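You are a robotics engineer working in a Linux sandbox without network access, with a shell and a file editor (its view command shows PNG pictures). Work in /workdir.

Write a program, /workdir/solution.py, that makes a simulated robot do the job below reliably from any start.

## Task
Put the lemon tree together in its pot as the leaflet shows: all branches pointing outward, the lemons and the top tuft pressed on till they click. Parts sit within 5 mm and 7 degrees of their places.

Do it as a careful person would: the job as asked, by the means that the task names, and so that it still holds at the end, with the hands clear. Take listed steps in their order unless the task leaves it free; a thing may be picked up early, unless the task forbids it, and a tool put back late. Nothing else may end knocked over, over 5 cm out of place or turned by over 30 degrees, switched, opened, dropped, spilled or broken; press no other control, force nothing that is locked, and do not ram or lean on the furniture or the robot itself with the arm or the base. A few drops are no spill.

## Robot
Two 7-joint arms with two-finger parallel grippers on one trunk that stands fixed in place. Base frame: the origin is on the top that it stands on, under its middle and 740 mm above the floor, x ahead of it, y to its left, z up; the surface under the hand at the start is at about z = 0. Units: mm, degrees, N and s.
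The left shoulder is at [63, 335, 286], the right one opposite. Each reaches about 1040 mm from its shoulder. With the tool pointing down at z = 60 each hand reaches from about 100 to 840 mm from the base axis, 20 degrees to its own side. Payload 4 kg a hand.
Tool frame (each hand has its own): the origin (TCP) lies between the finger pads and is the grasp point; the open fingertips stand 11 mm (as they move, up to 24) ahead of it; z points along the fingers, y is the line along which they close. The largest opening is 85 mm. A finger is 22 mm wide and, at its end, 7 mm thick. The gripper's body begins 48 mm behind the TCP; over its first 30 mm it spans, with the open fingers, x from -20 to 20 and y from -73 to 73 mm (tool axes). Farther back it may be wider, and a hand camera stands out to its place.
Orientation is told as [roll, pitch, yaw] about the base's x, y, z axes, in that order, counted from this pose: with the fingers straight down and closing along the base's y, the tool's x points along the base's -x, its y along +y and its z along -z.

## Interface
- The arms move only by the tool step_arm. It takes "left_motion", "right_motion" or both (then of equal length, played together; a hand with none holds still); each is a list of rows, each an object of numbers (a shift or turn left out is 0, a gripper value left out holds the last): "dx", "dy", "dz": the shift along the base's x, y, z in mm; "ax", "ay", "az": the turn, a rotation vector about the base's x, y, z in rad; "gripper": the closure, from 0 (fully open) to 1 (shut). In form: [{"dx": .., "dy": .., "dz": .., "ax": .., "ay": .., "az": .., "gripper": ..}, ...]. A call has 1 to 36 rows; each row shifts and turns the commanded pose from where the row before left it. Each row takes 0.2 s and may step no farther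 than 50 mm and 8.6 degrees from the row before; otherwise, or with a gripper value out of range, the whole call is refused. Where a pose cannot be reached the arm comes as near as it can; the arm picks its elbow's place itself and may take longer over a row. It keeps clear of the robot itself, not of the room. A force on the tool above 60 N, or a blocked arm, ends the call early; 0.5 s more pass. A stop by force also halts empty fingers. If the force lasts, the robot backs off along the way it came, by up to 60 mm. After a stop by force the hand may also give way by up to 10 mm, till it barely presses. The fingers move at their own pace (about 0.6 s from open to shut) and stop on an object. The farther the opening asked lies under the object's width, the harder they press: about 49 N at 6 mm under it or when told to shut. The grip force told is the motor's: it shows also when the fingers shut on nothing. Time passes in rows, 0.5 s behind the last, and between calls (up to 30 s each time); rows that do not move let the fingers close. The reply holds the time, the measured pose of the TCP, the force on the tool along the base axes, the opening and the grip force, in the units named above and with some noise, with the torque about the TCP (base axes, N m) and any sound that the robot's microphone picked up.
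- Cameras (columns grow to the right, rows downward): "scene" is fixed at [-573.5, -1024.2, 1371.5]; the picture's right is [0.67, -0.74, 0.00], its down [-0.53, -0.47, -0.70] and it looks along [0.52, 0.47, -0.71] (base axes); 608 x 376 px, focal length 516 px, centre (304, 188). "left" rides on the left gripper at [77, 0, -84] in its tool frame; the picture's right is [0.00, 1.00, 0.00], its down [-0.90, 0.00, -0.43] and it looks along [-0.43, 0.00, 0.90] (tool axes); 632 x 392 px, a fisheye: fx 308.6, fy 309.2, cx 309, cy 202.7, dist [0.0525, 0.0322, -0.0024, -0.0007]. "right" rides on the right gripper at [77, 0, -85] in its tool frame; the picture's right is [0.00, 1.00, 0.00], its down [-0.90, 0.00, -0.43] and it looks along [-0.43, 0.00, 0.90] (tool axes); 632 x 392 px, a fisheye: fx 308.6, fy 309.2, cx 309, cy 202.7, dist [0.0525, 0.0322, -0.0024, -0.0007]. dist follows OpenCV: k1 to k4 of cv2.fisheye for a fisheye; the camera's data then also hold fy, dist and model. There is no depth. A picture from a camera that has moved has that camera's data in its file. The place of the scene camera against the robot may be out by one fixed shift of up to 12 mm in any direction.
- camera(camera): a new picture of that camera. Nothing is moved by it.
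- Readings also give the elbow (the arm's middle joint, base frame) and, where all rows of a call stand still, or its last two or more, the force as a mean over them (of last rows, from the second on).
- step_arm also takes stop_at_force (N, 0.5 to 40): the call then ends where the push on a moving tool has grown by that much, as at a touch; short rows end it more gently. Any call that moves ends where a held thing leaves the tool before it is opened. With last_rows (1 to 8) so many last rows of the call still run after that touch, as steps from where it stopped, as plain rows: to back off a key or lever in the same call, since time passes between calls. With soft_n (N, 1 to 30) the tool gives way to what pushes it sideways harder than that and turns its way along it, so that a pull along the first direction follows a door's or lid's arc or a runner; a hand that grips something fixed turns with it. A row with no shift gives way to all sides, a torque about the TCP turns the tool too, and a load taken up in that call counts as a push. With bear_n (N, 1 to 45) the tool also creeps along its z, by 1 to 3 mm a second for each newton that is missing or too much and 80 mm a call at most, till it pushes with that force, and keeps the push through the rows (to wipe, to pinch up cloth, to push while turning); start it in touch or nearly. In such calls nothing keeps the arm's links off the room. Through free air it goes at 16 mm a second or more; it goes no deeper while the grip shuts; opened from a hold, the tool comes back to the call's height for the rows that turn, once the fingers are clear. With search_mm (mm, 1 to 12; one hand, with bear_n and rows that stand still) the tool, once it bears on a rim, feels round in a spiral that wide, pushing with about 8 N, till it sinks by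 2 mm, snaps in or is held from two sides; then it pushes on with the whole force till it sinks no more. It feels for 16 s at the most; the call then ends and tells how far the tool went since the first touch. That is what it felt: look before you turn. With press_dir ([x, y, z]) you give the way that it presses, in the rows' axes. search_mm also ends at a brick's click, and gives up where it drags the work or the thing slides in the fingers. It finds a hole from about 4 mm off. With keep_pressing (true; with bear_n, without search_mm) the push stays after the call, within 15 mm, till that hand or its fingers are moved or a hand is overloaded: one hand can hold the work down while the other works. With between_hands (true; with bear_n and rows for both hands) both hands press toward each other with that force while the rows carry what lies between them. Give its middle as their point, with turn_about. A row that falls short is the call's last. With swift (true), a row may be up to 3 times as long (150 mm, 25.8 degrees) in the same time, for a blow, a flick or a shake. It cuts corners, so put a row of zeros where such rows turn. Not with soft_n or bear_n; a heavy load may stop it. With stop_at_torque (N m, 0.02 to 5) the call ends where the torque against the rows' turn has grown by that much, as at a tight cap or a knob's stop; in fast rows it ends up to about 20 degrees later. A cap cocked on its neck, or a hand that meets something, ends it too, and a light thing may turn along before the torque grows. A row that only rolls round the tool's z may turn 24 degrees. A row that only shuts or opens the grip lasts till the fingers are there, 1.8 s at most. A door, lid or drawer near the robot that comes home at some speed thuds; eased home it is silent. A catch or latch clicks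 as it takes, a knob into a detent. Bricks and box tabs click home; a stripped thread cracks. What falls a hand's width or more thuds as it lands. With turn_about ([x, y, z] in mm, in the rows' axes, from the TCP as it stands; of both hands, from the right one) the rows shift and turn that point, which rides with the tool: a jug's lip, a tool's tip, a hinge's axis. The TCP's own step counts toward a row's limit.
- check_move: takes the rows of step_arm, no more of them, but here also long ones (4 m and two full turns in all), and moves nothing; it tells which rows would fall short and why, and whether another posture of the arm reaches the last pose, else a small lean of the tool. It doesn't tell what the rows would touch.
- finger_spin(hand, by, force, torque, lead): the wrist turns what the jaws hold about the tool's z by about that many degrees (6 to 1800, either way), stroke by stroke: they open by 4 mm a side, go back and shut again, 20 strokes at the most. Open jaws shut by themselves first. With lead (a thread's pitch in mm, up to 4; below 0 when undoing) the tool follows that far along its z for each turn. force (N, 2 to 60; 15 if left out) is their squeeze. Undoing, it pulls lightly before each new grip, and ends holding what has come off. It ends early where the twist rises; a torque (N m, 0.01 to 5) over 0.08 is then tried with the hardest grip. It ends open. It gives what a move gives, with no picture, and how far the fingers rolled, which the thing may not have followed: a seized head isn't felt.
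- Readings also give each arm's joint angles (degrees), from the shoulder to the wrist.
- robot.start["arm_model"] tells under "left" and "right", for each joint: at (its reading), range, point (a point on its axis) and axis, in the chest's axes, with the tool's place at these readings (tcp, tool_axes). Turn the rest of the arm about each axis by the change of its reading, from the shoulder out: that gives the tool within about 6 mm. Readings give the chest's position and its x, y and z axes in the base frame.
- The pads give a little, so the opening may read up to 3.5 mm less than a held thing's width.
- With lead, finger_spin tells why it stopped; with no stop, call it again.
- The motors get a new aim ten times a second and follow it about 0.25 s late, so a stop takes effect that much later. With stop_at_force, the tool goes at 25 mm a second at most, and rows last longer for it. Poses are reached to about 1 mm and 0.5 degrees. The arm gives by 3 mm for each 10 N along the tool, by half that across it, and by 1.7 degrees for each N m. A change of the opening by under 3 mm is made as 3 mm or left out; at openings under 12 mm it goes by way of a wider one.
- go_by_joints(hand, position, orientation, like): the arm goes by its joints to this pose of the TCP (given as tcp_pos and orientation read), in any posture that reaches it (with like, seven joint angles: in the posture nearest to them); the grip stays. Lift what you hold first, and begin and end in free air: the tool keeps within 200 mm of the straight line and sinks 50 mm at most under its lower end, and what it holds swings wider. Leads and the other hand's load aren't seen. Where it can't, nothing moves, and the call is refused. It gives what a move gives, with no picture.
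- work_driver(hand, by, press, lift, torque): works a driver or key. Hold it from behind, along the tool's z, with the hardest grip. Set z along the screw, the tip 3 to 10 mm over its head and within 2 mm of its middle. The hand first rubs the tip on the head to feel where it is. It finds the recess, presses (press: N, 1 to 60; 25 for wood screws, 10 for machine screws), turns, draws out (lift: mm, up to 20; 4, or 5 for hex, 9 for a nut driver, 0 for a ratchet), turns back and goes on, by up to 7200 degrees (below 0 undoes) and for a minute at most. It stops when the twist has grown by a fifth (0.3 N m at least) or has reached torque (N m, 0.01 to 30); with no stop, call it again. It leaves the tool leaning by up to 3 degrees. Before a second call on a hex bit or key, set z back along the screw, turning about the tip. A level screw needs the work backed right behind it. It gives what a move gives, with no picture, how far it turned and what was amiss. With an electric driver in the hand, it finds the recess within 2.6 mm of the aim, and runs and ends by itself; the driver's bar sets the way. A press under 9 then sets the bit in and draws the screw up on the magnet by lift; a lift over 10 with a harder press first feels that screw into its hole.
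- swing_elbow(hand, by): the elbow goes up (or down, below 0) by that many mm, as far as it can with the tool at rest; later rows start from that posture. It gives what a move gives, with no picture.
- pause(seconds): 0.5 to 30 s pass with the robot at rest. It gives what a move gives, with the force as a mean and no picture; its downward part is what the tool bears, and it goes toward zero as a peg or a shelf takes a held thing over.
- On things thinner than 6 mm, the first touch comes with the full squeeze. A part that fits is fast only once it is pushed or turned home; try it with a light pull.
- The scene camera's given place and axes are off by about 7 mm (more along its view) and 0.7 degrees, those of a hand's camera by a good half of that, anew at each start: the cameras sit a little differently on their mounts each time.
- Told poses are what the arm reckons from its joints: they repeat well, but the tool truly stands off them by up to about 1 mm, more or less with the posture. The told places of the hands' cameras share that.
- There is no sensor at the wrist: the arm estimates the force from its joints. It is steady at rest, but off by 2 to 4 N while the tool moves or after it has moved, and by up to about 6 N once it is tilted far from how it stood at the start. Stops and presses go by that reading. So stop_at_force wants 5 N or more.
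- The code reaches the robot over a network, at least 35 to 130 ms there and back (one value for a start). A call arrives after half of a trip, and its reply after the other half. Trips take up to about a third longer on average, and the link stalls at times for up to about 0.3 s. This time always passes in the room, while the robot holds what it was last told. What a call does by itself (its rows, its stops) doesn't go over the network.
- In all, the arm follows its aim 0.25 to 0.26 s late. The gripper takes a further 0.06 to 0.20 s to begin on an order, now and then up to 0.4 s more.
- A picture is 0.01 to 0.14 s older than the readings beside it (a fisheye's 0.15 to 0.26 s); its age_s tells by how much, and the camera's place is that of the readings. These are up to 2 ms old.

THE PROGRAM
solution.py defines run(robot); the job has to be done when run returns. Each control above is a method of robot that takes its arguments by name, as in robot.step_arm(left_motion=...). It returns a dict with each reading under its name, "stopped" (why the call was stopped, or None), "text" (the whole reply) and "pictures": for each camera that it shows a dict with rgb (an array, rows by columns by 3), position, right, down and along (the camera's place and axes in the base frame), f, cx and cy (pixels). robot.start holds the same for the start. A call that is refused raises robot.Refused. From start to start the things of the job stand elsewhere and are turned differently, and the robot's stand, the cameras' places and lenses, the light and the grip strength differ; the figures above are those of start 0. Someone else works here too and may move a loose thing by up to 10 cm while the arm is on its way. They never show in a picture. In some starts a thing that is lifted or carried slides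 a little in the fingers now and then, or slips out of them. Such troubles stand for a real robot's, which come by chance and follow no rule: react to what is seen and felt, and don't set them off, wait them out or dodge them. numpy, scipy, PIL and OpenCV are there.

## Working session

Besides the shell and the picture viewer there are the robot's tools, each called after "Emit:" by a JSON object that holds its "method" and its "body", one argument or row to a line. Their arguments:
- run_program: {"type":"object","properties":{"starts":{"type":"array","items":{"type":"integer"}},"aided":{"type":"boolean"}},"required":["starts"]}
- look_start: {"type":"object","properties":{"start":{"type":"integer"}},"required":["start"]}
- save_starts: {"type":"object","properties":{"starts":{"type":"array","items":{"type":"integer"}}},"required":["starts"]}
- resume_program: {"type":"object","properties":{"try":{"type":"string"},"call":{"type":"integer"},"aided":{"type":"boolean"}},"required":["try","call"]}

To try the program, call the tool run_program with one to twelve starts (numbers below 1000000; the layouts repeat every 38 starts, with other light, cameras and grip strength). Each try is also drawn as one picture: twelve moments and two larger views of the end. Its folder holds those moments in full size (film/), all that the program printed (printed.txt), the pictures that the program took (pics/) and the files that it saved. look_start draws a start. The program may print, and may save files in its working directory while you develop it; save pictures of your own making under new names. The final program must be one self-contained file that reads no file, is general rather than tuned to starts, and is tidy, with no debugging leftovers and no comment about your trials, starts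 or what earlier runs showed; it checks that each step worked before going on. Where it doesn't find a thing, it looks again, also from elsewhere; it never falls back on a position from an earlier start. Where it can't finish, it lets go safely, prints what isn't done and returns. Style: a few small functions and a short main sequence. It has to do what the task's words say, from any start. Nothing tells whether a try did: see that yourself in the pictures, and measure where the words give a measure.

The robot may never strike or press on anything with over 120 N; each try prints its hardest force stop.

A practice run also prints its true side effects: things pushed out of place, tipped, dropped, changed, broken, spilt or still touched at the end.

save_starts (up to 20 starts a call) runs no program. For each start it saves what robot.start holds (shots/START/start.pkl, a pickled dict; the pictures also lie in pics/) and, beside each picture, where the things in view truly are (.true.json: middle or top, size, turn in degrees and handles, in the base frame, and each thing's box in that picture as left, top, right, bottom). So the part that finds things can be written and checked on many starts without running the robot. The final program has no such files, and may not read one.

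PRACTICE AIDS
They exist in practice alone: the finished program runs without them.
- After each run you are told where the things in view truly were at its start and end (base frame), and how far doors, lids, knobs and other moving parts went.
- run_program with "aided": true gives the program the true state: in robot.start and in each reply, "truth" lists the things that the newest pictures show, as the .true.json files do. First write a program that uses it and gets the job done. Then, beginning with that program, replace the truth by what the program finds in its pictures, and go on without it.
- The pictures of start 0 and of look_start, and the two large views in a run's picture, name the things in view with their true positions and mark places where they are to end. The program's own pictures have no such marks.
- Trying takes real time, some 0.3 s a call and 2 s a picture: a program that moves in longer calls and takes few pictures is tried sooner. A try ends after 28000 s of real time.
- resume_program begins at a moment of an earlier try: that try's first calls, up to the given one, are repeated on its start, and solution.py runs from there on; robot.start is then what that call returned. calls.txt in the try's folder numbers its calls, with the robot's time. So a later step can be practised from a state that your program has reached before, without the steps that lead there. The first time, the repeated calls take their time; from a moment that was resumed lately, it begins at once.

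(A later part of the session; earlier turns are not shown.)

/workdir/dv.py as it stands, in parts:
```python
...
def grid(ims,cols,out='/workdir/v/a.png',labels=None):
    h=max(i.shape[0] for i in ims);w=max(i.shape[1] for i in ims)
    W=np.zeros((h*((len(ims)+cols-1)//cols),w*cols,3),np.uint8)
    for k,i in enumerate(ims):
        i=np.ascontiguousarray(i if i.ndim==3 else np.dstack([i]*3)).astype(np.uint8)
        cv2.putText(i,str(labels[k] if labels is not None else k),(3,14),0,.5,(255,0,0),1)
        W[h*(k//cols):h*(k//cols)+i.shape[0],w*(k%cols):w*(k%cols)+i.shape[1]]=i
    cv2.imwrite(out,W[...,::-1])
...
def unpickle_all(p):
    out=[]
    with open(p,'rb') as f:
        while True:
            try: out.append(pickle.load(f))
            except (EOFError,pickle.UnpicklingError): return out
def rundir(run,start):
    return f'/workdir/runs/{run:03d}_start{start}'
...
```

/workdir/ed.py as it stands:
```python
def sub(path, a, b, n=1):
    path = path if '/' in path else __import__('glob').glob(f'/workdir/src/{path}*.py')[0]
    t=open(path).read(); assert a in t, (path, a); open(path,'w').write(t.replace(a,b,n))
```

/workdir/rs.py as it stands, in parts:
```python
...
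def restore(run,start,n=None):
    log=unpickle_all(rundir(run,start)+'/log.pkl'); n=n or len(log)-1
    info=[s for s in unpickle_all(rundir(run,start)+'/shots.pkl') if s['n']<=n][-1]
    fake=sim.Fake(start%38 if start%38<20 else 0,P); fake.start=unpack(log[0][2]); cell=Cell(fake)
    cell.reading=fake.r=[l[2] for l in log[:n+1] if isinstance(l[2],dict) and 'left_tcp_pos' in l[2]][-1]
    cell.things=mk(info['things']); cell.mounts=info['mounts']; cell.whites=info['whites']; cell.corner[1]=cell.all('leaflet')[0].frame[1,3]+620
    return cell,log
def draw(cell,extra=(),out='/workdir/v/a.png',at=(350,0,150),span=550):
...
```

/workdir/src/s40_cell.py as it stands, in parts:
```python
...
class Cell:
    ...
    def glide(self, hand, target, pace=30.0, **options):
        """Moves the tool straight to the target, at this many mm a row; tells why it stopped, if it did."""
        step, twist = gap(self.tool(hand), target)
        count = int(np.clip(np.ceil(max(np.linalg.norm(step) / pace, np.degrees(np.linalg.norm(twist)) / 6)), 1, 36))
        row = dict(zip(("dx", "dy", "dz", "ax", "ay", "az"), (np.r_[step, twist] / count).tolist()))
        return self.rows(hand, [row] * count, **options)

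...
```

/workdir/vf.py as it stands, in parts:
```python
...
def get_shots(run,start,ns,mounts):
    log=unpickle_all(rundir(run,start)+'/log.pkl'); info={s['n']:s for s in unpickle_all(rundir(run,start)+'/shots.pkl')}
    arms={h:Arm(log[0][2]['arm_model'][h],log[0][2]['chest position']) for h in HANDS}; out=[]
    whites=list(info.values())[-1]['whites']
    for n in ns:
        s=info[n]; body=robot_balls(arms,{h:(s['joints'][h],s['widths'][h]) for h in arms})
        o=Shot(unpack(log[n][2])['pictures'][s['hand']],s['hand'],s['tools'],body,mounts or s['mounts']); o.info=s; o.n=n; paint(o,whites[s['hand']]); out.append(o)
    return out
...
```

```bash
cd /workdir
sed -n '/== lemon/,$p' runs/009_start0/notes.txt | cut -c1-200 | sed 's/ r=[0-9]* c=[0-9]*//; s/  */ /g'
```

```text
[173 t=277] == lemon [428.2 60.31 58.59]
[180 t=292] fit13 measure lemon 0.4mm 0.1d ag=1.00/1.00
[180 t=292] pick right 0.0 44.6 tool z [-0. 0. -1.]
[184 t=298] fit14 measure lemon 0.2mm 0.1d ag=1.00/0.94/0.97
[190 t=306] fit15 pick_up lemon 1.4mm 1.1d ag=0.73
[190 t=306] held 43.2 [-0.1, 0.3, -0.3]
[191 t=312] tool z [-0.01 0.02 -1. ]
[198 t=320] fit16 aim lemon 0.5mm 0.2d ag=0.81/0.96 branch 1.4mm 0.1d ag=0.83/0.73
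[203 t=324] fit17 aim lemon 0.3mm 1.6d ag=0.96/0.77/0.96 branch 0.0mm 0.0d ag=0.73/0.83/0.71
[208 t=327] fit18 aim lemon 0.1mm 1.4d ag=0.96/0.82/0.99 branch 0.1mm 0.0d ag=0.71/0.82/0.73
[215 t=332] off [-0.67 -0.12 16.18] ang 0.3 F [0. 0. 0.] w 43.2 []
[216 t=334] off [-0.56 -0.06 13.69] ang 0.2 F [-0.2 -0.2 0.5] w 43.2 []
[217 t=335] off [-0.62 -0.24 10.98] ang 0.3 F [-0.2 -0.5 0.7] w 43.2 []
[218 t=336] off [-0.77 0.4 7.58] ang 0.3 F [-1. -0.7 0.4] w 43.2 []
[219 t=338] off [-0.79 0.53 5.18] ang 0.3 F [-0.9 -0.9 0.3] w 43.2 []
[220 t=339] off [-0.75 0.58 1.88] ang 0.3 F [-0.7 -0.6 0.4] w 43.2 []
[221 t=341] off [-0.73 0.53 -0.72] ang 0.2 F [ 0. -1.9 3.7] w 43.2 []
[222 t=342] off [ 0.16 1.52 -2.06] ang 0.1 F [ 0.7 -3.1 5.7] w 43.2 []
[225 t=344] off [ 0.15 2.04 -2.84] ang 0.3 F [ 0.6 -4.2 7.4] w 43.2 []
[226 t=346] off [ 0.8 2.52 -3.4 ] ang 0.4 F [ 0.8 -4.9 8.3] w 43.2 []
[229 t=348] off [ 1.18 3.28 -4.47] ang 0.6 F [ 1.1 -6.2 10.3] w 43.2 []
[230 t=350] off [ 1.35 3.61 -4.96] ang 0.6 F [ 1.2 -6.9 11.3] w 43.2 []
[233 t=352] off [ 1.57 3.66 -5.45] ang 0.6 F [ 1.2 -7.3 13. ] w 43.2 []
[234 t=354] off [ 1.66 4.08 -5.93] ang 0.5 F [ 1. -7.7 14.9] w 43.2 []
[237 t=356] off [ 1.3 4.68 -6.13] ang 0.6 F [ 1.3 -8.7 17.3] w 43.2 []
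[238 t=357] off [ 1.56 4.92 -6.51] ang 0.7 F [ 1.3 -8.4 19.3] w 43.2 []
[241 t=360] off [ 1.51 5.51 -6.5 ] ang 0.7 F [ 0.7 -9.1 21.4] w 43.2 []
[242 t=361] off [ 1.55 5.77 -6.78] ang 0.9 F [ 1.1 -9.4 23.7] w 43.2 []
[245 t=364] off [ 1.35 6.03 -6.98] ang 1.0 F [ 1.1 -9.7 25.2] w 43.2 []
[246 t=365] off [ 1.44 6.55 -7.67] ang 1.0 F [ 0.4 -9.8 27.3] w 43.2 ['heard: snap']
[249 t=368] off [ 1.76 6.76 -8.04] ang 1.2 F [ 0.6 -9. 28.6] w 43.2 []
[250 t=369] off [ 1.8 7.14 -8.43] ang 1.2 F [ 1. -10.3 30.9] w 43.2 []
[253 t=372] off [ 2.07 7.5 -8.91] ang 1.2 F [ 1.1 -10.2 32.7] w 43.2 []
[254 t=373] off [ 2.2 8.29 -9.38] ang 1.4 F [ 1.4 -11.1 35.4] w 42.9 []
[256 t=374] joints [-5. 0. -5. 1. 0. -3. 3.]
[264 t=383] fit19 one lemon 3.2mm 0.7d ag=0.15/0.28 branch 1.0mm 1.1d ag=0.80/0.77
[264 t=383] 316 MB seat [ 1.52 5.13 -5.92] [ 1.23 1.65 -0.08] [('long branch', [429.0, -224.0, 158.0], -69.0, 3), ('imitation lemon', [435.0, -236.0, 203.0], 131.0, 3)]
[264 t=383] == thin trunk [ 584.68 -240.13 22.06]
[273 t=405] fit20 measure thin trunk 0.9mm 6.2d ag=0.95/1.00
[273 t=405] pick right 2.5 41.6 tool z [-0.21 -0.15 -0.97]
[279 t=417] fit21 measure thin trunk 0.2mm 0.4d ag=0.96/1.00/0.98
[285 t=425] fit22 pick_up thin trunk 0.3mm 0.4d ag=0.96
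[285 t=425] held 41.6 [0.2, 0.8, -1.0]
[287 t=437] tool z [ 0.34 -0.9 -0.27]
[293 t=449] fit23 aim thin trunk 1.1mm 0.2d ag=0.89/0.91 thick trunk 0.9mm 0.9d ag=0.99/0.95
[298 t=453] fit24 aim thin trunk 0.3mm 0.1d ag=0.90/0.89/0.87 thick trunk 0.3mm 0.0d ag=0.94/1.00/0.94
[300 t=455] off [ 0.86 0.95 25.3 ] ang 0.6 F [0. 0. 0.] w 41.6 []
[301 t=456] off [ 0.47 0.67 17.71] ang 0.6 F [0.2 0.3 0.6] w 41.6 []
[302 t=458] off [1.11 0.83 9.59] ang 0.6 F [0.5 0.2 0.6] w 41.6 []
[303 t=459] off [0.93 0.82 6.2 ] ang 0.6 F [ 0.5 -0.1 0.4] w 41.6 []
[304 t=460] off [0.96 0.76 3.4 ] ang 0.6 F [ 0.5 -0.2 0.5] w 41.6 []
[305 t=462] off [0.25 0.53 2.34] ang 0.5 F [ 0.1 -0.1 4.9] w 41.6 []
[306 t=463] off [0.08 0.38 2.26] ang 0.3 F [-0.8 1.1 13.7] w 41.6 []
[308 t=464] joints [ 0. -1. 0. 0. -0. -0. 1.]
[316 t=472] fit25 one thin trunk 0.5mm 0.6d ag=0.85/0.89 thick trunk 0.5mm 0.5d ag=0.92/0.89
[316 t=472] 316 MB seat [ 0.3 -0.17 2.48] [0.2 0.2 0.19] [('painted pot', [400.0, -152.0, 40.0], 21.0, 0), ('thick trunk', [401.0, -152.0, 96.0], -159.0, 1), ('thin trunk', [402.0, -153
[316 t=472] == tuft [ 490.45 -350.3 75.38]
[324 t=488] fit26 measure tuft 0.4mm 0.3d ag=0.94/0.75
[324 t=488] pick right 2.2 15.8 tool z [-0.43 0.25 -0.87]
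[329 t=496] fit27 measure tuft 0.1mm 0.0d ag=0.93/0.75/0.87
[335 t=504] fit28 pick_up tuft 0.3mm 1.1d ag=0.72
[335 t=504] held 15.7 [-0.7, -0.2, 1.9]
[337 t=512] tool z [ 0.38 -0.31 -0.87]
[344 t=522] fit29 aim tuft 0.5mm 0.6d ag=0.68/0.92 thin trunk 0.5mm 0.1d ag=0.86/0.87
[346 t=524] off [ 0.23 0.04 16.71] ang 0.1 F [0. 0. 0.] w 15.7 []
[347 t=525] off [ 0.17 -0.1 14.31] ang 0.0 F [ 0.1 -0.3 0. ] w 15.7 []
[348 t=526] off [ 0.26 -0.11 11.41] ang 0.0 F [-0.1 -0.5 -0.3] w 15.7 []
[349 t=528] off [-0.03 -0.14 8.11] ang 0.0 F [-0.4 -0.8 -0.6] w 15.7 []
[350 t=529] off [-0.04 -0.35 5.31] ang 0.0 F [-0.6 -0.5 -0.7] w 15.7 []
[351 t=530] off [0.01 0.02 2.21] ang 0.1 F [-0.6 -0.5 -1. ] w 15.7 []
[352 t=532] off [-0.06 -0.63 1.02] ang 0.1 F [-1.2 -0.6 3.7] w 15.7 []
[353 t=533] off [ 0.21 -1. 0.85] ang 0.3 F [-1.4 -0.9 7.5] w 15.7 []
[356 t=536] off [ 0.36 -1.14 0.76] ang 0.5 F [-1.2 -0.9 11.2] w 15.7 []
[357 t=537] off [-0.06 -1.22 0.68] ang 0.6 F [-1.5 -0.9 13. ] w 15.7 []
[360 t=540] off [-0.1 -1.72 0.49] ang 0.7 F [-1.6 -0.9 14.8] w 15.7 []
[361 t=541] off [ 0.52 -2.07 0.09] ang 0.9 F [-1. -0.6 18.7] w 15.7 []
[364 t=543] off [ 0.62 -1.51 -0.52] ang 0.7 F [-1.3 -0.8 19.4] w 15.7 ['heard: snap']
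[365 t=545] off [ 0.59 -1.86 -0.51] ang 0.8 F [-1.6 -0.9 21.4] w 15.7 []
[368 t=547] off [ 0.71 -2.23 -0.4 ] ang 0.9 F [-1.7 -0.9 25.7] w 15.7 []
[369 t=549] off [ 0.83 -2.06 -0.38] ang 1.0 F [-1.5 -0.8 27.9] w 15.7 []
[372 t=551] off [ 0.99 -2.01 -0.47] ang 1.1 F [-1.5 -0.8 29.9] w 15.7 []
[373 t=552] off [ 0.55 -2.49 -0.53] ang 1.4 F [-1.4 -0.8 33.9] w 15.7 []
[376 t=555] off [ 0.53 -2.85 -0.62] ang 1.5 F [-1.5 -0.9 35.9] w 15.7 []
[377 t=556] off [ 0.5 -3.15 -1.11] ang 1.5 F [-1.8 -1.1 37.7] w 15.7 []
[380 t=559] off [-0.73 -1.78 -7.11] ang 1.3 F [-1.6 -0.6 29.4] w 15.7 []
[381 t=560] off [-0.35 -1.74 -7.2 ] ang 1.4 F [-1.4 -0.7 31.7] w 15.7 []
[384 t=563] off [-0.69 -1.67 -7.19] ang 1.4 F [-1.8 -0.5 33.9] w 15.7 []
[385 t=564] off [-0.45 -2.19 -7.29] ang 1.5 F [-1.6 -0.9 37.8] w 15.7 []
[388 t=567] off [-0.42 -2.77 -7.07] ang 1.6 F [-1.9 -1. 39.9] w 15.7 []
[389 t=568] off [-0.43 -3.12 -7.24] ang 1.8 F [-2.1 -1.3 43.9] w 15.7 []
[394 t=572] joints [ 3. 0. 2. 2. 2. -1. -4.]
[402 t=581] fit30 one tuft 6.7mm 2.5d ag=0.88/0.84 thin trunk 1.3mm 1.0d ag=0.73/0.78
[402 t=581] 316 MB seat [-0.06 -0.17 -0.43] [ 0.26 -0.08 -0.12] [('painted pot', [400.0, -152.0, 40.0], 21.0, 0), ('thick trunk', [401.0, -152.0, 96.0], -159.0, 1), ('thin trunk', [403.0, -
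[402 t=581] == sprig [ 627.19 -468.56 31.31]
[409 t=605] fit31 measure sprig 1.6mm 0.4d ag=0.98/0.89
[409 t=605] pick right 0.7 10.1 tool z [ 0.49 0.2 -0.85]
[413 t=613] fit32 measure sprig 0.3mm 0.1d ag=0.98/0.88/0.94
[419 t=621] fit33 pick_up sprig 1.7mm 5.2d ag=0.62
[419 t=621] held 7.7 [-0.8, -0.2, -1.1]
[421 t=628] tool z [-0.21 -0.07 -0.98]
[428 t=636] fit34 aim sprig 2.5mm 1.6d ag=0.67/0.56 thin trunk 0.8mm 0.9d ag=0.82/0.76
[433 t=639] fit35 aim sprig 1.0mm 2.3d ag=0.57/0.90/0.57 thin trunk 0.3mm 0.3d ag=0.75/0.86/0.73
[438 t=643] fit36 aim sprig 0.3mm 3.7d ag=0.61/0.71/0.58 thin trunk 0.1mm 0.0d ag=0.73/0.84/0.73
[445 t=648] off [-0.25 0.04 23.52] ang 0.5 F [0. 0. 0.] w 7.7 []
[446 t=650] off [-0.07 -0.16 15.13] ang 0.5 F [0.4 0.5 0.8] w 7.7 []
[447 t=651] off [ 0.08 -0.19 12.53] ang 0.5 F [-0.1 0.4 0.8] w 7.7 []
[448 t=652] off [-0.01 -0.41 10.03] ang 0.5 F [0. 0.2 0.5] w 7.7 []
[449 t=654] off [ 0.15 -0.16 6.03] ang 0.5 F [-0.3 0. 0.2] w 7.7 []
[450 t=655] off [ 0.19 -0.44 3.23] ang 0.5 F [0.4 0.5 0.8] w 7.7 []
[451 t=656] off [ 0.07 -0.59 0.43] ang 0.5 F [0.6 0.7 1.2] w 7.7 []
[452 t=658] off [0.61 0.06 0.01] ang 0.7 F [0.6 0.5 6.6] w 8.0 []
[453 t=659] off [-0.25 -0.1 -0.02] ang 0.7 F [1.1 0.2 8.8] w 8.0 []
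[454 t=660] off [ 0.53 0.12 -0. ] ang 0.7 F [ 0.9 -0.2 10.5] w 8.0 []
[456 t=662] joints [ 0. 2. 0. -3. -0. 3. -5.]
[464 t=670] fit37 one sprig 1.1mm 3.5d ag=0.91/0.81 thin trunk 0.6mm 2.5d ag=0.77/0.69
[464 t=670] 316 MB seat [-0.17 0.01 0.68] [ 0.12 1.55 -0.56] [('blossom sprig', [461.0, -180.0, 231.0], -24.0, 5)]
```

```bash
cd /workdir && for k in 7 9; do echo ---$k; sed -n '/== lemon/,$p' runs/009_start$k/notes.txt | cut -c1-220 | sed 's/ r=[0-9]* c=[0-9]*//; s/  */ /g' | egrep -v "measure|held|joints|tool z"; done
```

```text
---7
[191 t=313] == lemon [491.91 453.88 58.61]
[210 t=354] fit17 pick_up lemon 1.6mm 3.3d ag=0.72
[221 t=376] fit18 aim lemon 1.2mm 1.0d ag=0.75/0.98 branch 1.1mm 0.4d ag=0.97/0.81
[226 t=380] fit19 aim lemon 1.3mm 2.8d ag=0.98/0.77/1.00 branch 0.2mm 0.1d ag=0.81/0.96/0.82
[231 t=383] fit20 aim lemon 0.3mm 0.4d ag=0.98/0.77/0.96 branch 0.1mm 0.0d ag=0.82/0.96/0.79
[233 t=385] off [ 0.3 0.09 16.24] ang 0.2 F [0. 0. 0.] w 43.7 []
[234 t=387] off [ 0.58 0.4 13.06] ang 0.2 F [-0.8 0. 0.8] w 43.7 []
[235 t=388] off [ 0.1 0.3 10.53] ang 0.2 F [-1.8 -0.3 1. ] w 43.7 []
[236 t=390] off [0.51 0.13 7.04] ang 0.2 F [-1.6 -0.5 1.2] w 43.7 []
[237 t=391] off [-0.21 0.28 3.91] ang 0.2 F [-1.5 -0.4 0.6] w 43.7 []
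[238 t=392] off [-0.04 0.45 1.52] ang 0.2 F [-1.1 -0.7 1. ] w 43.7 []
[239 t=394] off [ 0.2 0.48 -1.18] ang 0.3 F [ 1.5 -0.5 2.6] w 43.7 []
[240 t=395] off [ 0.43 1.11 -2.56] ang 0.3 F [ 2.2 -0.2 5.6] w 43.7 []
[243 t=397] off [ 1.43 0.85 -2.62] ang 0.3 F [ 2.7 -0.2 6.8] w 43.7 []
[244 t=399] off [ 1.97 1.11 -3.2 ] ang 0.4 F [ 3. -0.1 8.2] w 43.7 []
[247 t=401] off [ 2.76 1.24 -4.17] ang 0.5 F [ 3.6 0.8 10.4] w 43.7 []
[248 t=403] off [ 2.84 1.51 -4.46] ang 0.5 F [ 4.1 0.5 11.7] w 43.7 []
[251 t=405] off [ 3.49 1.89 -5.03] ang 0.5 F [ 3.9 0.3 13.2] w 43.7 []
[252 t=407] off [ 3.73 1.71 -5.22] ang 0.6 F [ 4.6 0.5 14.1] w 43.7 []
[255 t=409] off [ 4.55 1.74 -6.29] ang 0.7 F [ 5. 0.6 15.3] w 43.7 []
[256 t=410] off [ 4.95 1.81 -6.78] ang 0.7 F [ 5.1 1.4 16.8] w 43.7 []
[259 t=413] off [ 5.29 1.95 -7.87] ang 0.9 F [ 5.6 2.5 18.3] w 43.7 []
[260 t=414] off [ 5.47 2.29 -8.25] ang 0.8 F [ 4.9 2.6 19.2] w 43.7 []
[263 t=417] off [ 5.57 2.31 -8.35] ang 0.8 F [ 5.9 3.3 21.5] w 43.7 []
[264 t=418] off [ 5.92 2.57 -8.73] ang 0.9 F [ 6.3 2.8 23.3] w 43.7 []
[267 t=421] off [ 6.95 3.42 -9.37] ang 0.9 F [ 7.2 3. 25.6] w 43.7 ['heard: snap']
[277 t=431] fit21 one lemon 3.1mm 2.6d ag=0.18/0.20 branch 0.5mm 1.0d ag=0.83/0.80
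[277 t=431] 314 MB seat [ 4.75 2.75 -6.54] [1.76 1.63 0.28] [('long branch', [427.0, 246.0, 158.0], 16.0, 3), ('imitation lemon', [440.0, 250.0, 203.0], 159.0, 3)]
[277 t=431] == thin trunk [560.7 159.56 21.4 ]
[295 t=468] fit24 pick_up thin trunk 0.8mm 0.5d ag=0.95
[307 t=498] fit25 aim thin trunk 1.4mm 0.5d ag=0.85/0.66 thick trunk 1.3mm 0.6d ag=0.89/0.93
[312 t=501] fit26 aim thin trunk 0.2mm 0.4d ag=0.67/0.86/0.58 thick trunk 0.2mm 0.1d ag=0.93/0.90/0.95
[314 t=503] off [-0.08 -0.22 25.4 ] ang 0.3 F [0. 0. 0.] w 41.7 []
[315 t=505] off [-0.05 -0.19 17.4 ] ang 0.2 F [ 0.3 -0.1 1.9] w 41.7 []
[316 t=506] off [ 0.06 -0.15 9.29] ang 0.3 F [ 0.9 -1.3 -0.2] w 41.7 []
[317 t=508] off [ 0.1 -0.1 6.19] ang 0.3 F [ 0.4 -1.9 0.4] w 41.7 []
[318 t=509] off [ 0.04 -0.03 3.49] ang 0.3 F [ 0.6 -0.3 1.1] w 41.7 []
[319 t=510] off [0.18 0.11 2.2 ] ang 0.3 F [1.4 0. 6.7] w 41.7 []
[320 t=512] off [0.16 0.09 2.12] ang 0.2 F [ 1.2 -0.2 9.8] w 41.7 []
[330 t=521] fit27 one thin trunk 0.7mm 0.2d ag=0.90/0.90 thick trunk 0.5mm 0.1d ag=0.81/0.90
[330 t=521] 314 MB seat [-0.23 -0.18 2.45] [-0.06 -0.06 0.23] [('painted pot', [353.0, 224.0, 40.0], 106.0, 0), ('thick trunk', [353.0, 225.0, 96.0], 106.0, 1), ('thin trunk', [355.0, 226.0, 198.0], -164.0, 
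[330 t=521] == tuft [576.91 -94.39 75.38]
[352 t=556] fit30 pick_up tuft 0.2mm 0.6d ag=0.53
[360 t=570] fit31 aim tuft 0.3mm 1.1d ag=0.77/0.68 thin trunk 1.3mm 0.4d ag=0.84/0.87
[365 t=573] fit32 aim tuft 0.2mm 0.6d ag=0.69/0.69/0.77 thin trunk 0.2mm 0.0d ag=0.87/0.82/0.90
[367 t=576] off [-0.26 0.38 17.16] ang 0.5 F [0. 0. 0.] w 16.0 []
[368 t=577] off [-0.62 -0.17 9.36] ang 0.5 F [ 1.6 -0.8 0.5] w 16.0 []
[369 t=578] off [-0.45 0.66 5.95] ang 0.5 F [1.1 0.8 0.9] w 16.0 []
[370 t=580] off [-0.7 0.38 3.15] ang 0.5 F [1.4 0.8 1.7] w 16.0 []
[371 t=581] off [-0.69 0.51 0.76] ang 0.4 F [1.3 1.1 2.3] w 16.0 []
[372 t=582] off [-1.51 -0.11 0.38] ang 0.4 F [0.9 1.4 9.5] w 16.0 []
[375 t=585] off [-1.69 -0.76 0.3 ] ang 0.4 F [ 1.3 1.8 13.6] w 16.0 []
[376 t=586] off [-1.32 -0.48 0.19] ang 0.4 F [ 1.1 0.9 15.5] w 16.0 []
[379 t=589] off [-1.86 -0.93 0.11] ang 0.5 F [ 1.2 1.1 16.8] w 16.0 []
[380 t=590] off [-2.09 -0.66 -0.69] ang 0.3 F [ 0.6 -0.1 19. ] w 16.0 ['heard: snap']
[383 t=593] off [-2.42 -0.75 -0.78] ang 0.3 F [ 0.1 -0.1 22.2] w 16.0 []
[384 t=594] off [-2.34 -0.36 -0.78] ang 0.5 F [ 0.4 -0.1 24.4] w 16.0 []
[387 t=596] off [-2.36 -0.8 -0.88] ang 0.4 F [-0.3 0.2 27. ] w 15.6 []
[388 t=598] off [-2.56 -0.9 -0.97] ang 0.4 F [-1. 0.7 31.6] w 15.6 []
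[391 t=600] off [-2.59 -0.96 -0.94] ang 0.5 F [-0.7 1.1 34.1] w 15.6 []
[392 t=602] off [-3.01 -0.99 -1.01] ang 0.6 F [-2.1 0.6 39.3] w 15.6 []
[395 t=604] off [-2.75 -1.17 -1.11] ang 0.6 F [-2.4 0.6 41.3] w 15.6 []
[396 t=606] off [-3.37 -0.85 -1.3 ] ang 0.7 F [-2.9 1. 44.4] w 15.6 []
[399 t=608] off [-3.12 -0.76 -1.57] ang 0.9 F [-2.2 0.8 45.6] w 15.6 []
[403 t=612] stopped step_arm stopped in row 2 (left hand): the force on the tool changed by as much as was asked; the commanded pose now lies on the row's line, as far along as the tool got
[409 t=618] fit33 one tuft 1.6mm 1.4d ag=0.88/0.90 thin trunk 1.8mm 0.4d ag=0.71/0.77
[409 t=618] 314 MB seat [-0.12 0.02 -0.33] [-0.16 -0.56 1.28] [('painted pot', [353.0, 224.0, 40.0], 106.0, 0), ('thick trunk', [353.0, 225.0, 96.0], 106.0, 1), ('thin trunk', [355.0, 224.0, 198.0], -165.0, 
[409 t=618] == sprig [ 518.13 -201.86 50.83]
[429 t=660] fit36 pick_up sprig 3.1mm 5.3d ag=0.72
[437 t=679] fit37 aim sprig 6.1mm 7.0d ag=0.23/0.62 thin trunk 1.3mm 0.5d ag=0.86/0.76
[442 t=682] fit38 aim sprig 0.4mm 0.5d ag=0.63/0.10/0.57 thin trunk 0.2mm 0.3d ag=0.76/0.84/0.77
[444 t=684] off [ 0.94 0.27 23.13] ang 0.2 F [0. 0. 0.] w 8.2 []
[445 t=686] off [ 1.14 -0.93 18.52] ang 0.5 F [-0.4 0.7 9.9] w 8.2 []
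[455 t=695] fit39 one sprig 2.8mm 2.2d ag=0.05/0.02 thin trunk 1.1mm 0.9d ag=0.88/0.75
[455 t=695] 314 MB seat [ 3.22 -1.87 16.42] [ 0.2 -2.14 0.04] [('blossom sprig', [395.0, 281.0, 27.0], 122.0, 143)]
---9
[175 t=299] == lemon [251.63 411.09 58.55]
[195 t=335] fit16 pick_up lemon 2.3mm 5.3d ag=0.63
[202 t=351] fit17 aim lemon 1.5mm 2.2d ag=0.56/0.88 branch 2.6mm 1.0d ag=0.92/0.77
[207 t=354] fit18 aim lemon 0.7mm 1.3d ag=0.88/0.61/0.88 branch 0.2mm 0.0d ag=0.78/0.88/0.78
[212 t=358] fit19 aim lemon 1.0mm 2.2d ag=0.88/0.60/0.93 branch 0.1mm 0.0d ag=0.78/0.89/0.79
[219 t=364] off [ 0.52 0.14 15.51] ang 0.2 F [0. 0. 0.] w 43.2 []
[220 t=365] off [ 0.66 0.51 13.52] ang 0.2 F [ 0.4 -0.2 0.1] w 43.2 []
[221 t=366] off [ 0.31 0.53 11.02] ang 0.2 F [-0.5 -0.3 2.9] w 43.2 []
[222 t=368] off [-0. -0.08 7.18] ang 0.3 F [ 0.4 -1.2 0.4] w 43.2 []
[223 t=369] off [ 0.1 -0.09 4.18] ang 0.2 F [ 0.2 -0.9 0.7] w 43.2 []
[224 t=371] off [0.11 0.56 2.6 ] ang 0.3 F [-0.5 -0.5 4.6] w 43.2 []
[225 t=372] off [0.17 1.17 1.82] ang 0.4 F [-0.9 -0.6 6.7] w 43.2 []
[226 t=373] off [-0.21 1.67 1.24] ang 0.3 F [-1.2 0. 8.4] w 43.2 []
[229 t=376] off [0.07 2.11 0.96] ang 0.2 F [-2.1 -0.6 9.7] w 43.2 []
[230 t=378] off [-0.47 2.54 0.48] ang 0.3 F [-2.3 -0.2 11.5] w 43.2 []
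[233 t=380] off [-0.28 3.12 0.11] ang 0.3 F [-2.1 0.3 11.5] w 43.2 []
[234 t=382] off [-0.44 3.94 -0.76] ang 0.3 F [-2.6 0.1 11.8] w 43.2 []
[237 t=384] off [-0.59 4.16 -1.15] ang 0.3 F [-3.3 0.2 13.3] w 43.2 []
[238 t=386] off [-0.76 4.66 -1.53] ang 0.3 F [-2.8 0. 13.8] w 43.2 []
[241 t=388] off [-0.28 5.11 -1.81] ang 0.3 F [-3.8 0.5 15.3] w 43.2 []
[242 t=390] off [-0.09 5.56 -2.39] ang 0.3 F [-3.7 -0.1 16.4] w 43.2 []
[245 t=392] off [-0.11 5.99 -2.76] ang 0.4 F [-4.2 0.3 17.3] w 43.2 []
[246 t=394] off [ 0.16 6.29 -2.95] ang 0.4 F [-4.5 0.2 18.1] w 43.2 []
[249 t=396] off [ 0.34 7.1 -3.61] ang 0.5 F [-4.8 0. 19.5] w 43.2 []
[250 t=398] off [ 0.32 7.54 -4.09] ang 0.6 F [-5. 0.4 21. ] w 43.2 []
[253 t=400] off [ 0.51 8.14 -4.77] ang 0.6 F [-5.3 0.1 22. ] w 43.2 []
[254 t=402] off [ 0.49 8.49 -5.05] ang 0.8 F [-6.1 1.2 23.7] w 43.2 []
[257 t=404] off [ 0.89 8.89 -5.83] ang 0.9 F [-5.9 1.3 23.5] w 43.2 []
[258 t=406] off [ 1.02 9.04 -6.02] ang 0.9 F [-6.7 1.8 24.2] w 43.2 []
[261 t=408] off [ 1.22 9.36 -6.6 ] ang 0.9 F [-6.9 1.6 25.2] w 43.2 []
[262 t=410] off [ 1.41 9.89 -7.28] ang 0.9 F [-7. 1.6 25.7] w 43.2 []
[275 t=423] fit20 one lemon 3.2mm 1.1d ag=0.15/0.17 branch 0.6mm 0.4d ag=0.66/0.75
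[275 t=423] 315 MB seat [ 0.86 7.6 -9.45] [-0.07 -0.69 0.8 ] [('long branch', [336.0, 233.0, 158.0], 133.0, 3), ('imitation lemon', [326.0, 242.0, 203.0], -60.0, 3)]
[275 t=423] == thin trunk [202.28 122.74 21.94]
[285 t=444] SETBACK the thin trunk is not where it was
[285 t=444] SETBACK no seat
[285 t=444] SETBACK no seat
```

```bash
cd /workdir && cat > t16.py <<'E'
from rs import *
ims=[]
for k,lo,hi in ((0,200,256),(9,210,265)):
    I=[s for s in unpickle_all(rundir(9,k)+'/shots.pkl') if lo<s['n']<=hi]; h=I[-1]['hand']; ns=[s['n'] for s in I if s['hand']==h]
    S=get_shots(9,k,[ns[1],ns[-1]],None); print(ns)
    a,b=(np.clip(255*(s.rgb/255)**.7,0,255) for s in S)
    ims+=[b,np.dstack([a.mean(2),b.mean(2),b.mean(2)])]
    for s in I:
        if s['hand']==h: print(s['n'],[(t['name'][:6],t['centre'],t['tilt']) for t in s['truth'] if t['centre'][2]>70 and 'tuft' not in t['name'] or 'pot' in t['name']])
grid([cv2.resize(i,None,fx=1.25,fy=1.25) for i in ims],2)
E
python3 t16.py | sed 's/\.0//g' | awk 'NR%2==1' | cut -c1-200
```

```text
[203, 208, 213, 224, 228, 232, 236, 240, 244, 248, 252, 256]
208 [('painte', [400, -152, 40], 0), ('thick ', [401, -152, 96], 1), ('long b', [428, -224, 158], 3), ('imitat', [433, -237, 228], 2)]
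224 [('painte', [400, -152, 40], 0), ('thick ', [401, -152, 96], 1), ('long b', [428, -224, 156], 4), ('imitat', [433, -236, 203], 3)]
232 [('painte', [400, -152, 40], 0), ('thick ', [401, -152, 96], 1), ('long b', [429, -224, 154], 6), ('imitat', [435, -238, 200], 2)]
240 [('painte', [400, -152, 40], 0), ('thick ', [401, -152, 96], 1), ('long b', [430, -225, 153], 7), ('imitat', [436, -238, 198], 3)]
248 [('painte', [400, -152, 40], 0), ('thick ', [401, -153, 96], 2), ('long b', [432, -225, 152], 8), ('imitat', [438, -239, 197], 3)]
256 [('painte', [400, -152, 40], 0), ('thick ', [401, -153, 96], 2), ('long b', [432, -225, 151], 9), ('imitat', [439, -239, 196], 4)]
212 [('painte', [388, 176, 40], 0), ('thick ', [388, 177, 96], 1), ('long b', [336, 233, 158], 3), ('imitat', [327, 242, 229], 5)]
228 [('painte', [388, 176, 40], 0), ('thick ', [388, 177, 96], 2), ('long b', [337, 236, 154], 6), ('imitat', [326, 243, 205], 6)]
236 [('painte', [388, 176, 40], 0), ('thick ', [388, 178, 96], 2), ('long b', [336, 236, 153], 8), ('imitat', [325, 244, 203], 6)]
244 [('painte', [388, 176, 40], 0), ('thick ', [388, 178, 96], 2), ('long b', [336, 237, 151], 9), ('imitat', [324, 245, 202], 6)]
252 [('painte', [388, 176, 40], 0), ('thick ', [388, 178, 96], 2), ('long b', [336, 237, 150], 10), ('imitat', [323, 246, 200], 6)]
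260 [('painte', [388, 176, 40], 0), ('thick ', [388, 178, 96], 2), ('long b', [336, 237, 149], 10), ('imitat', [323, 248, 199], 7)]
```

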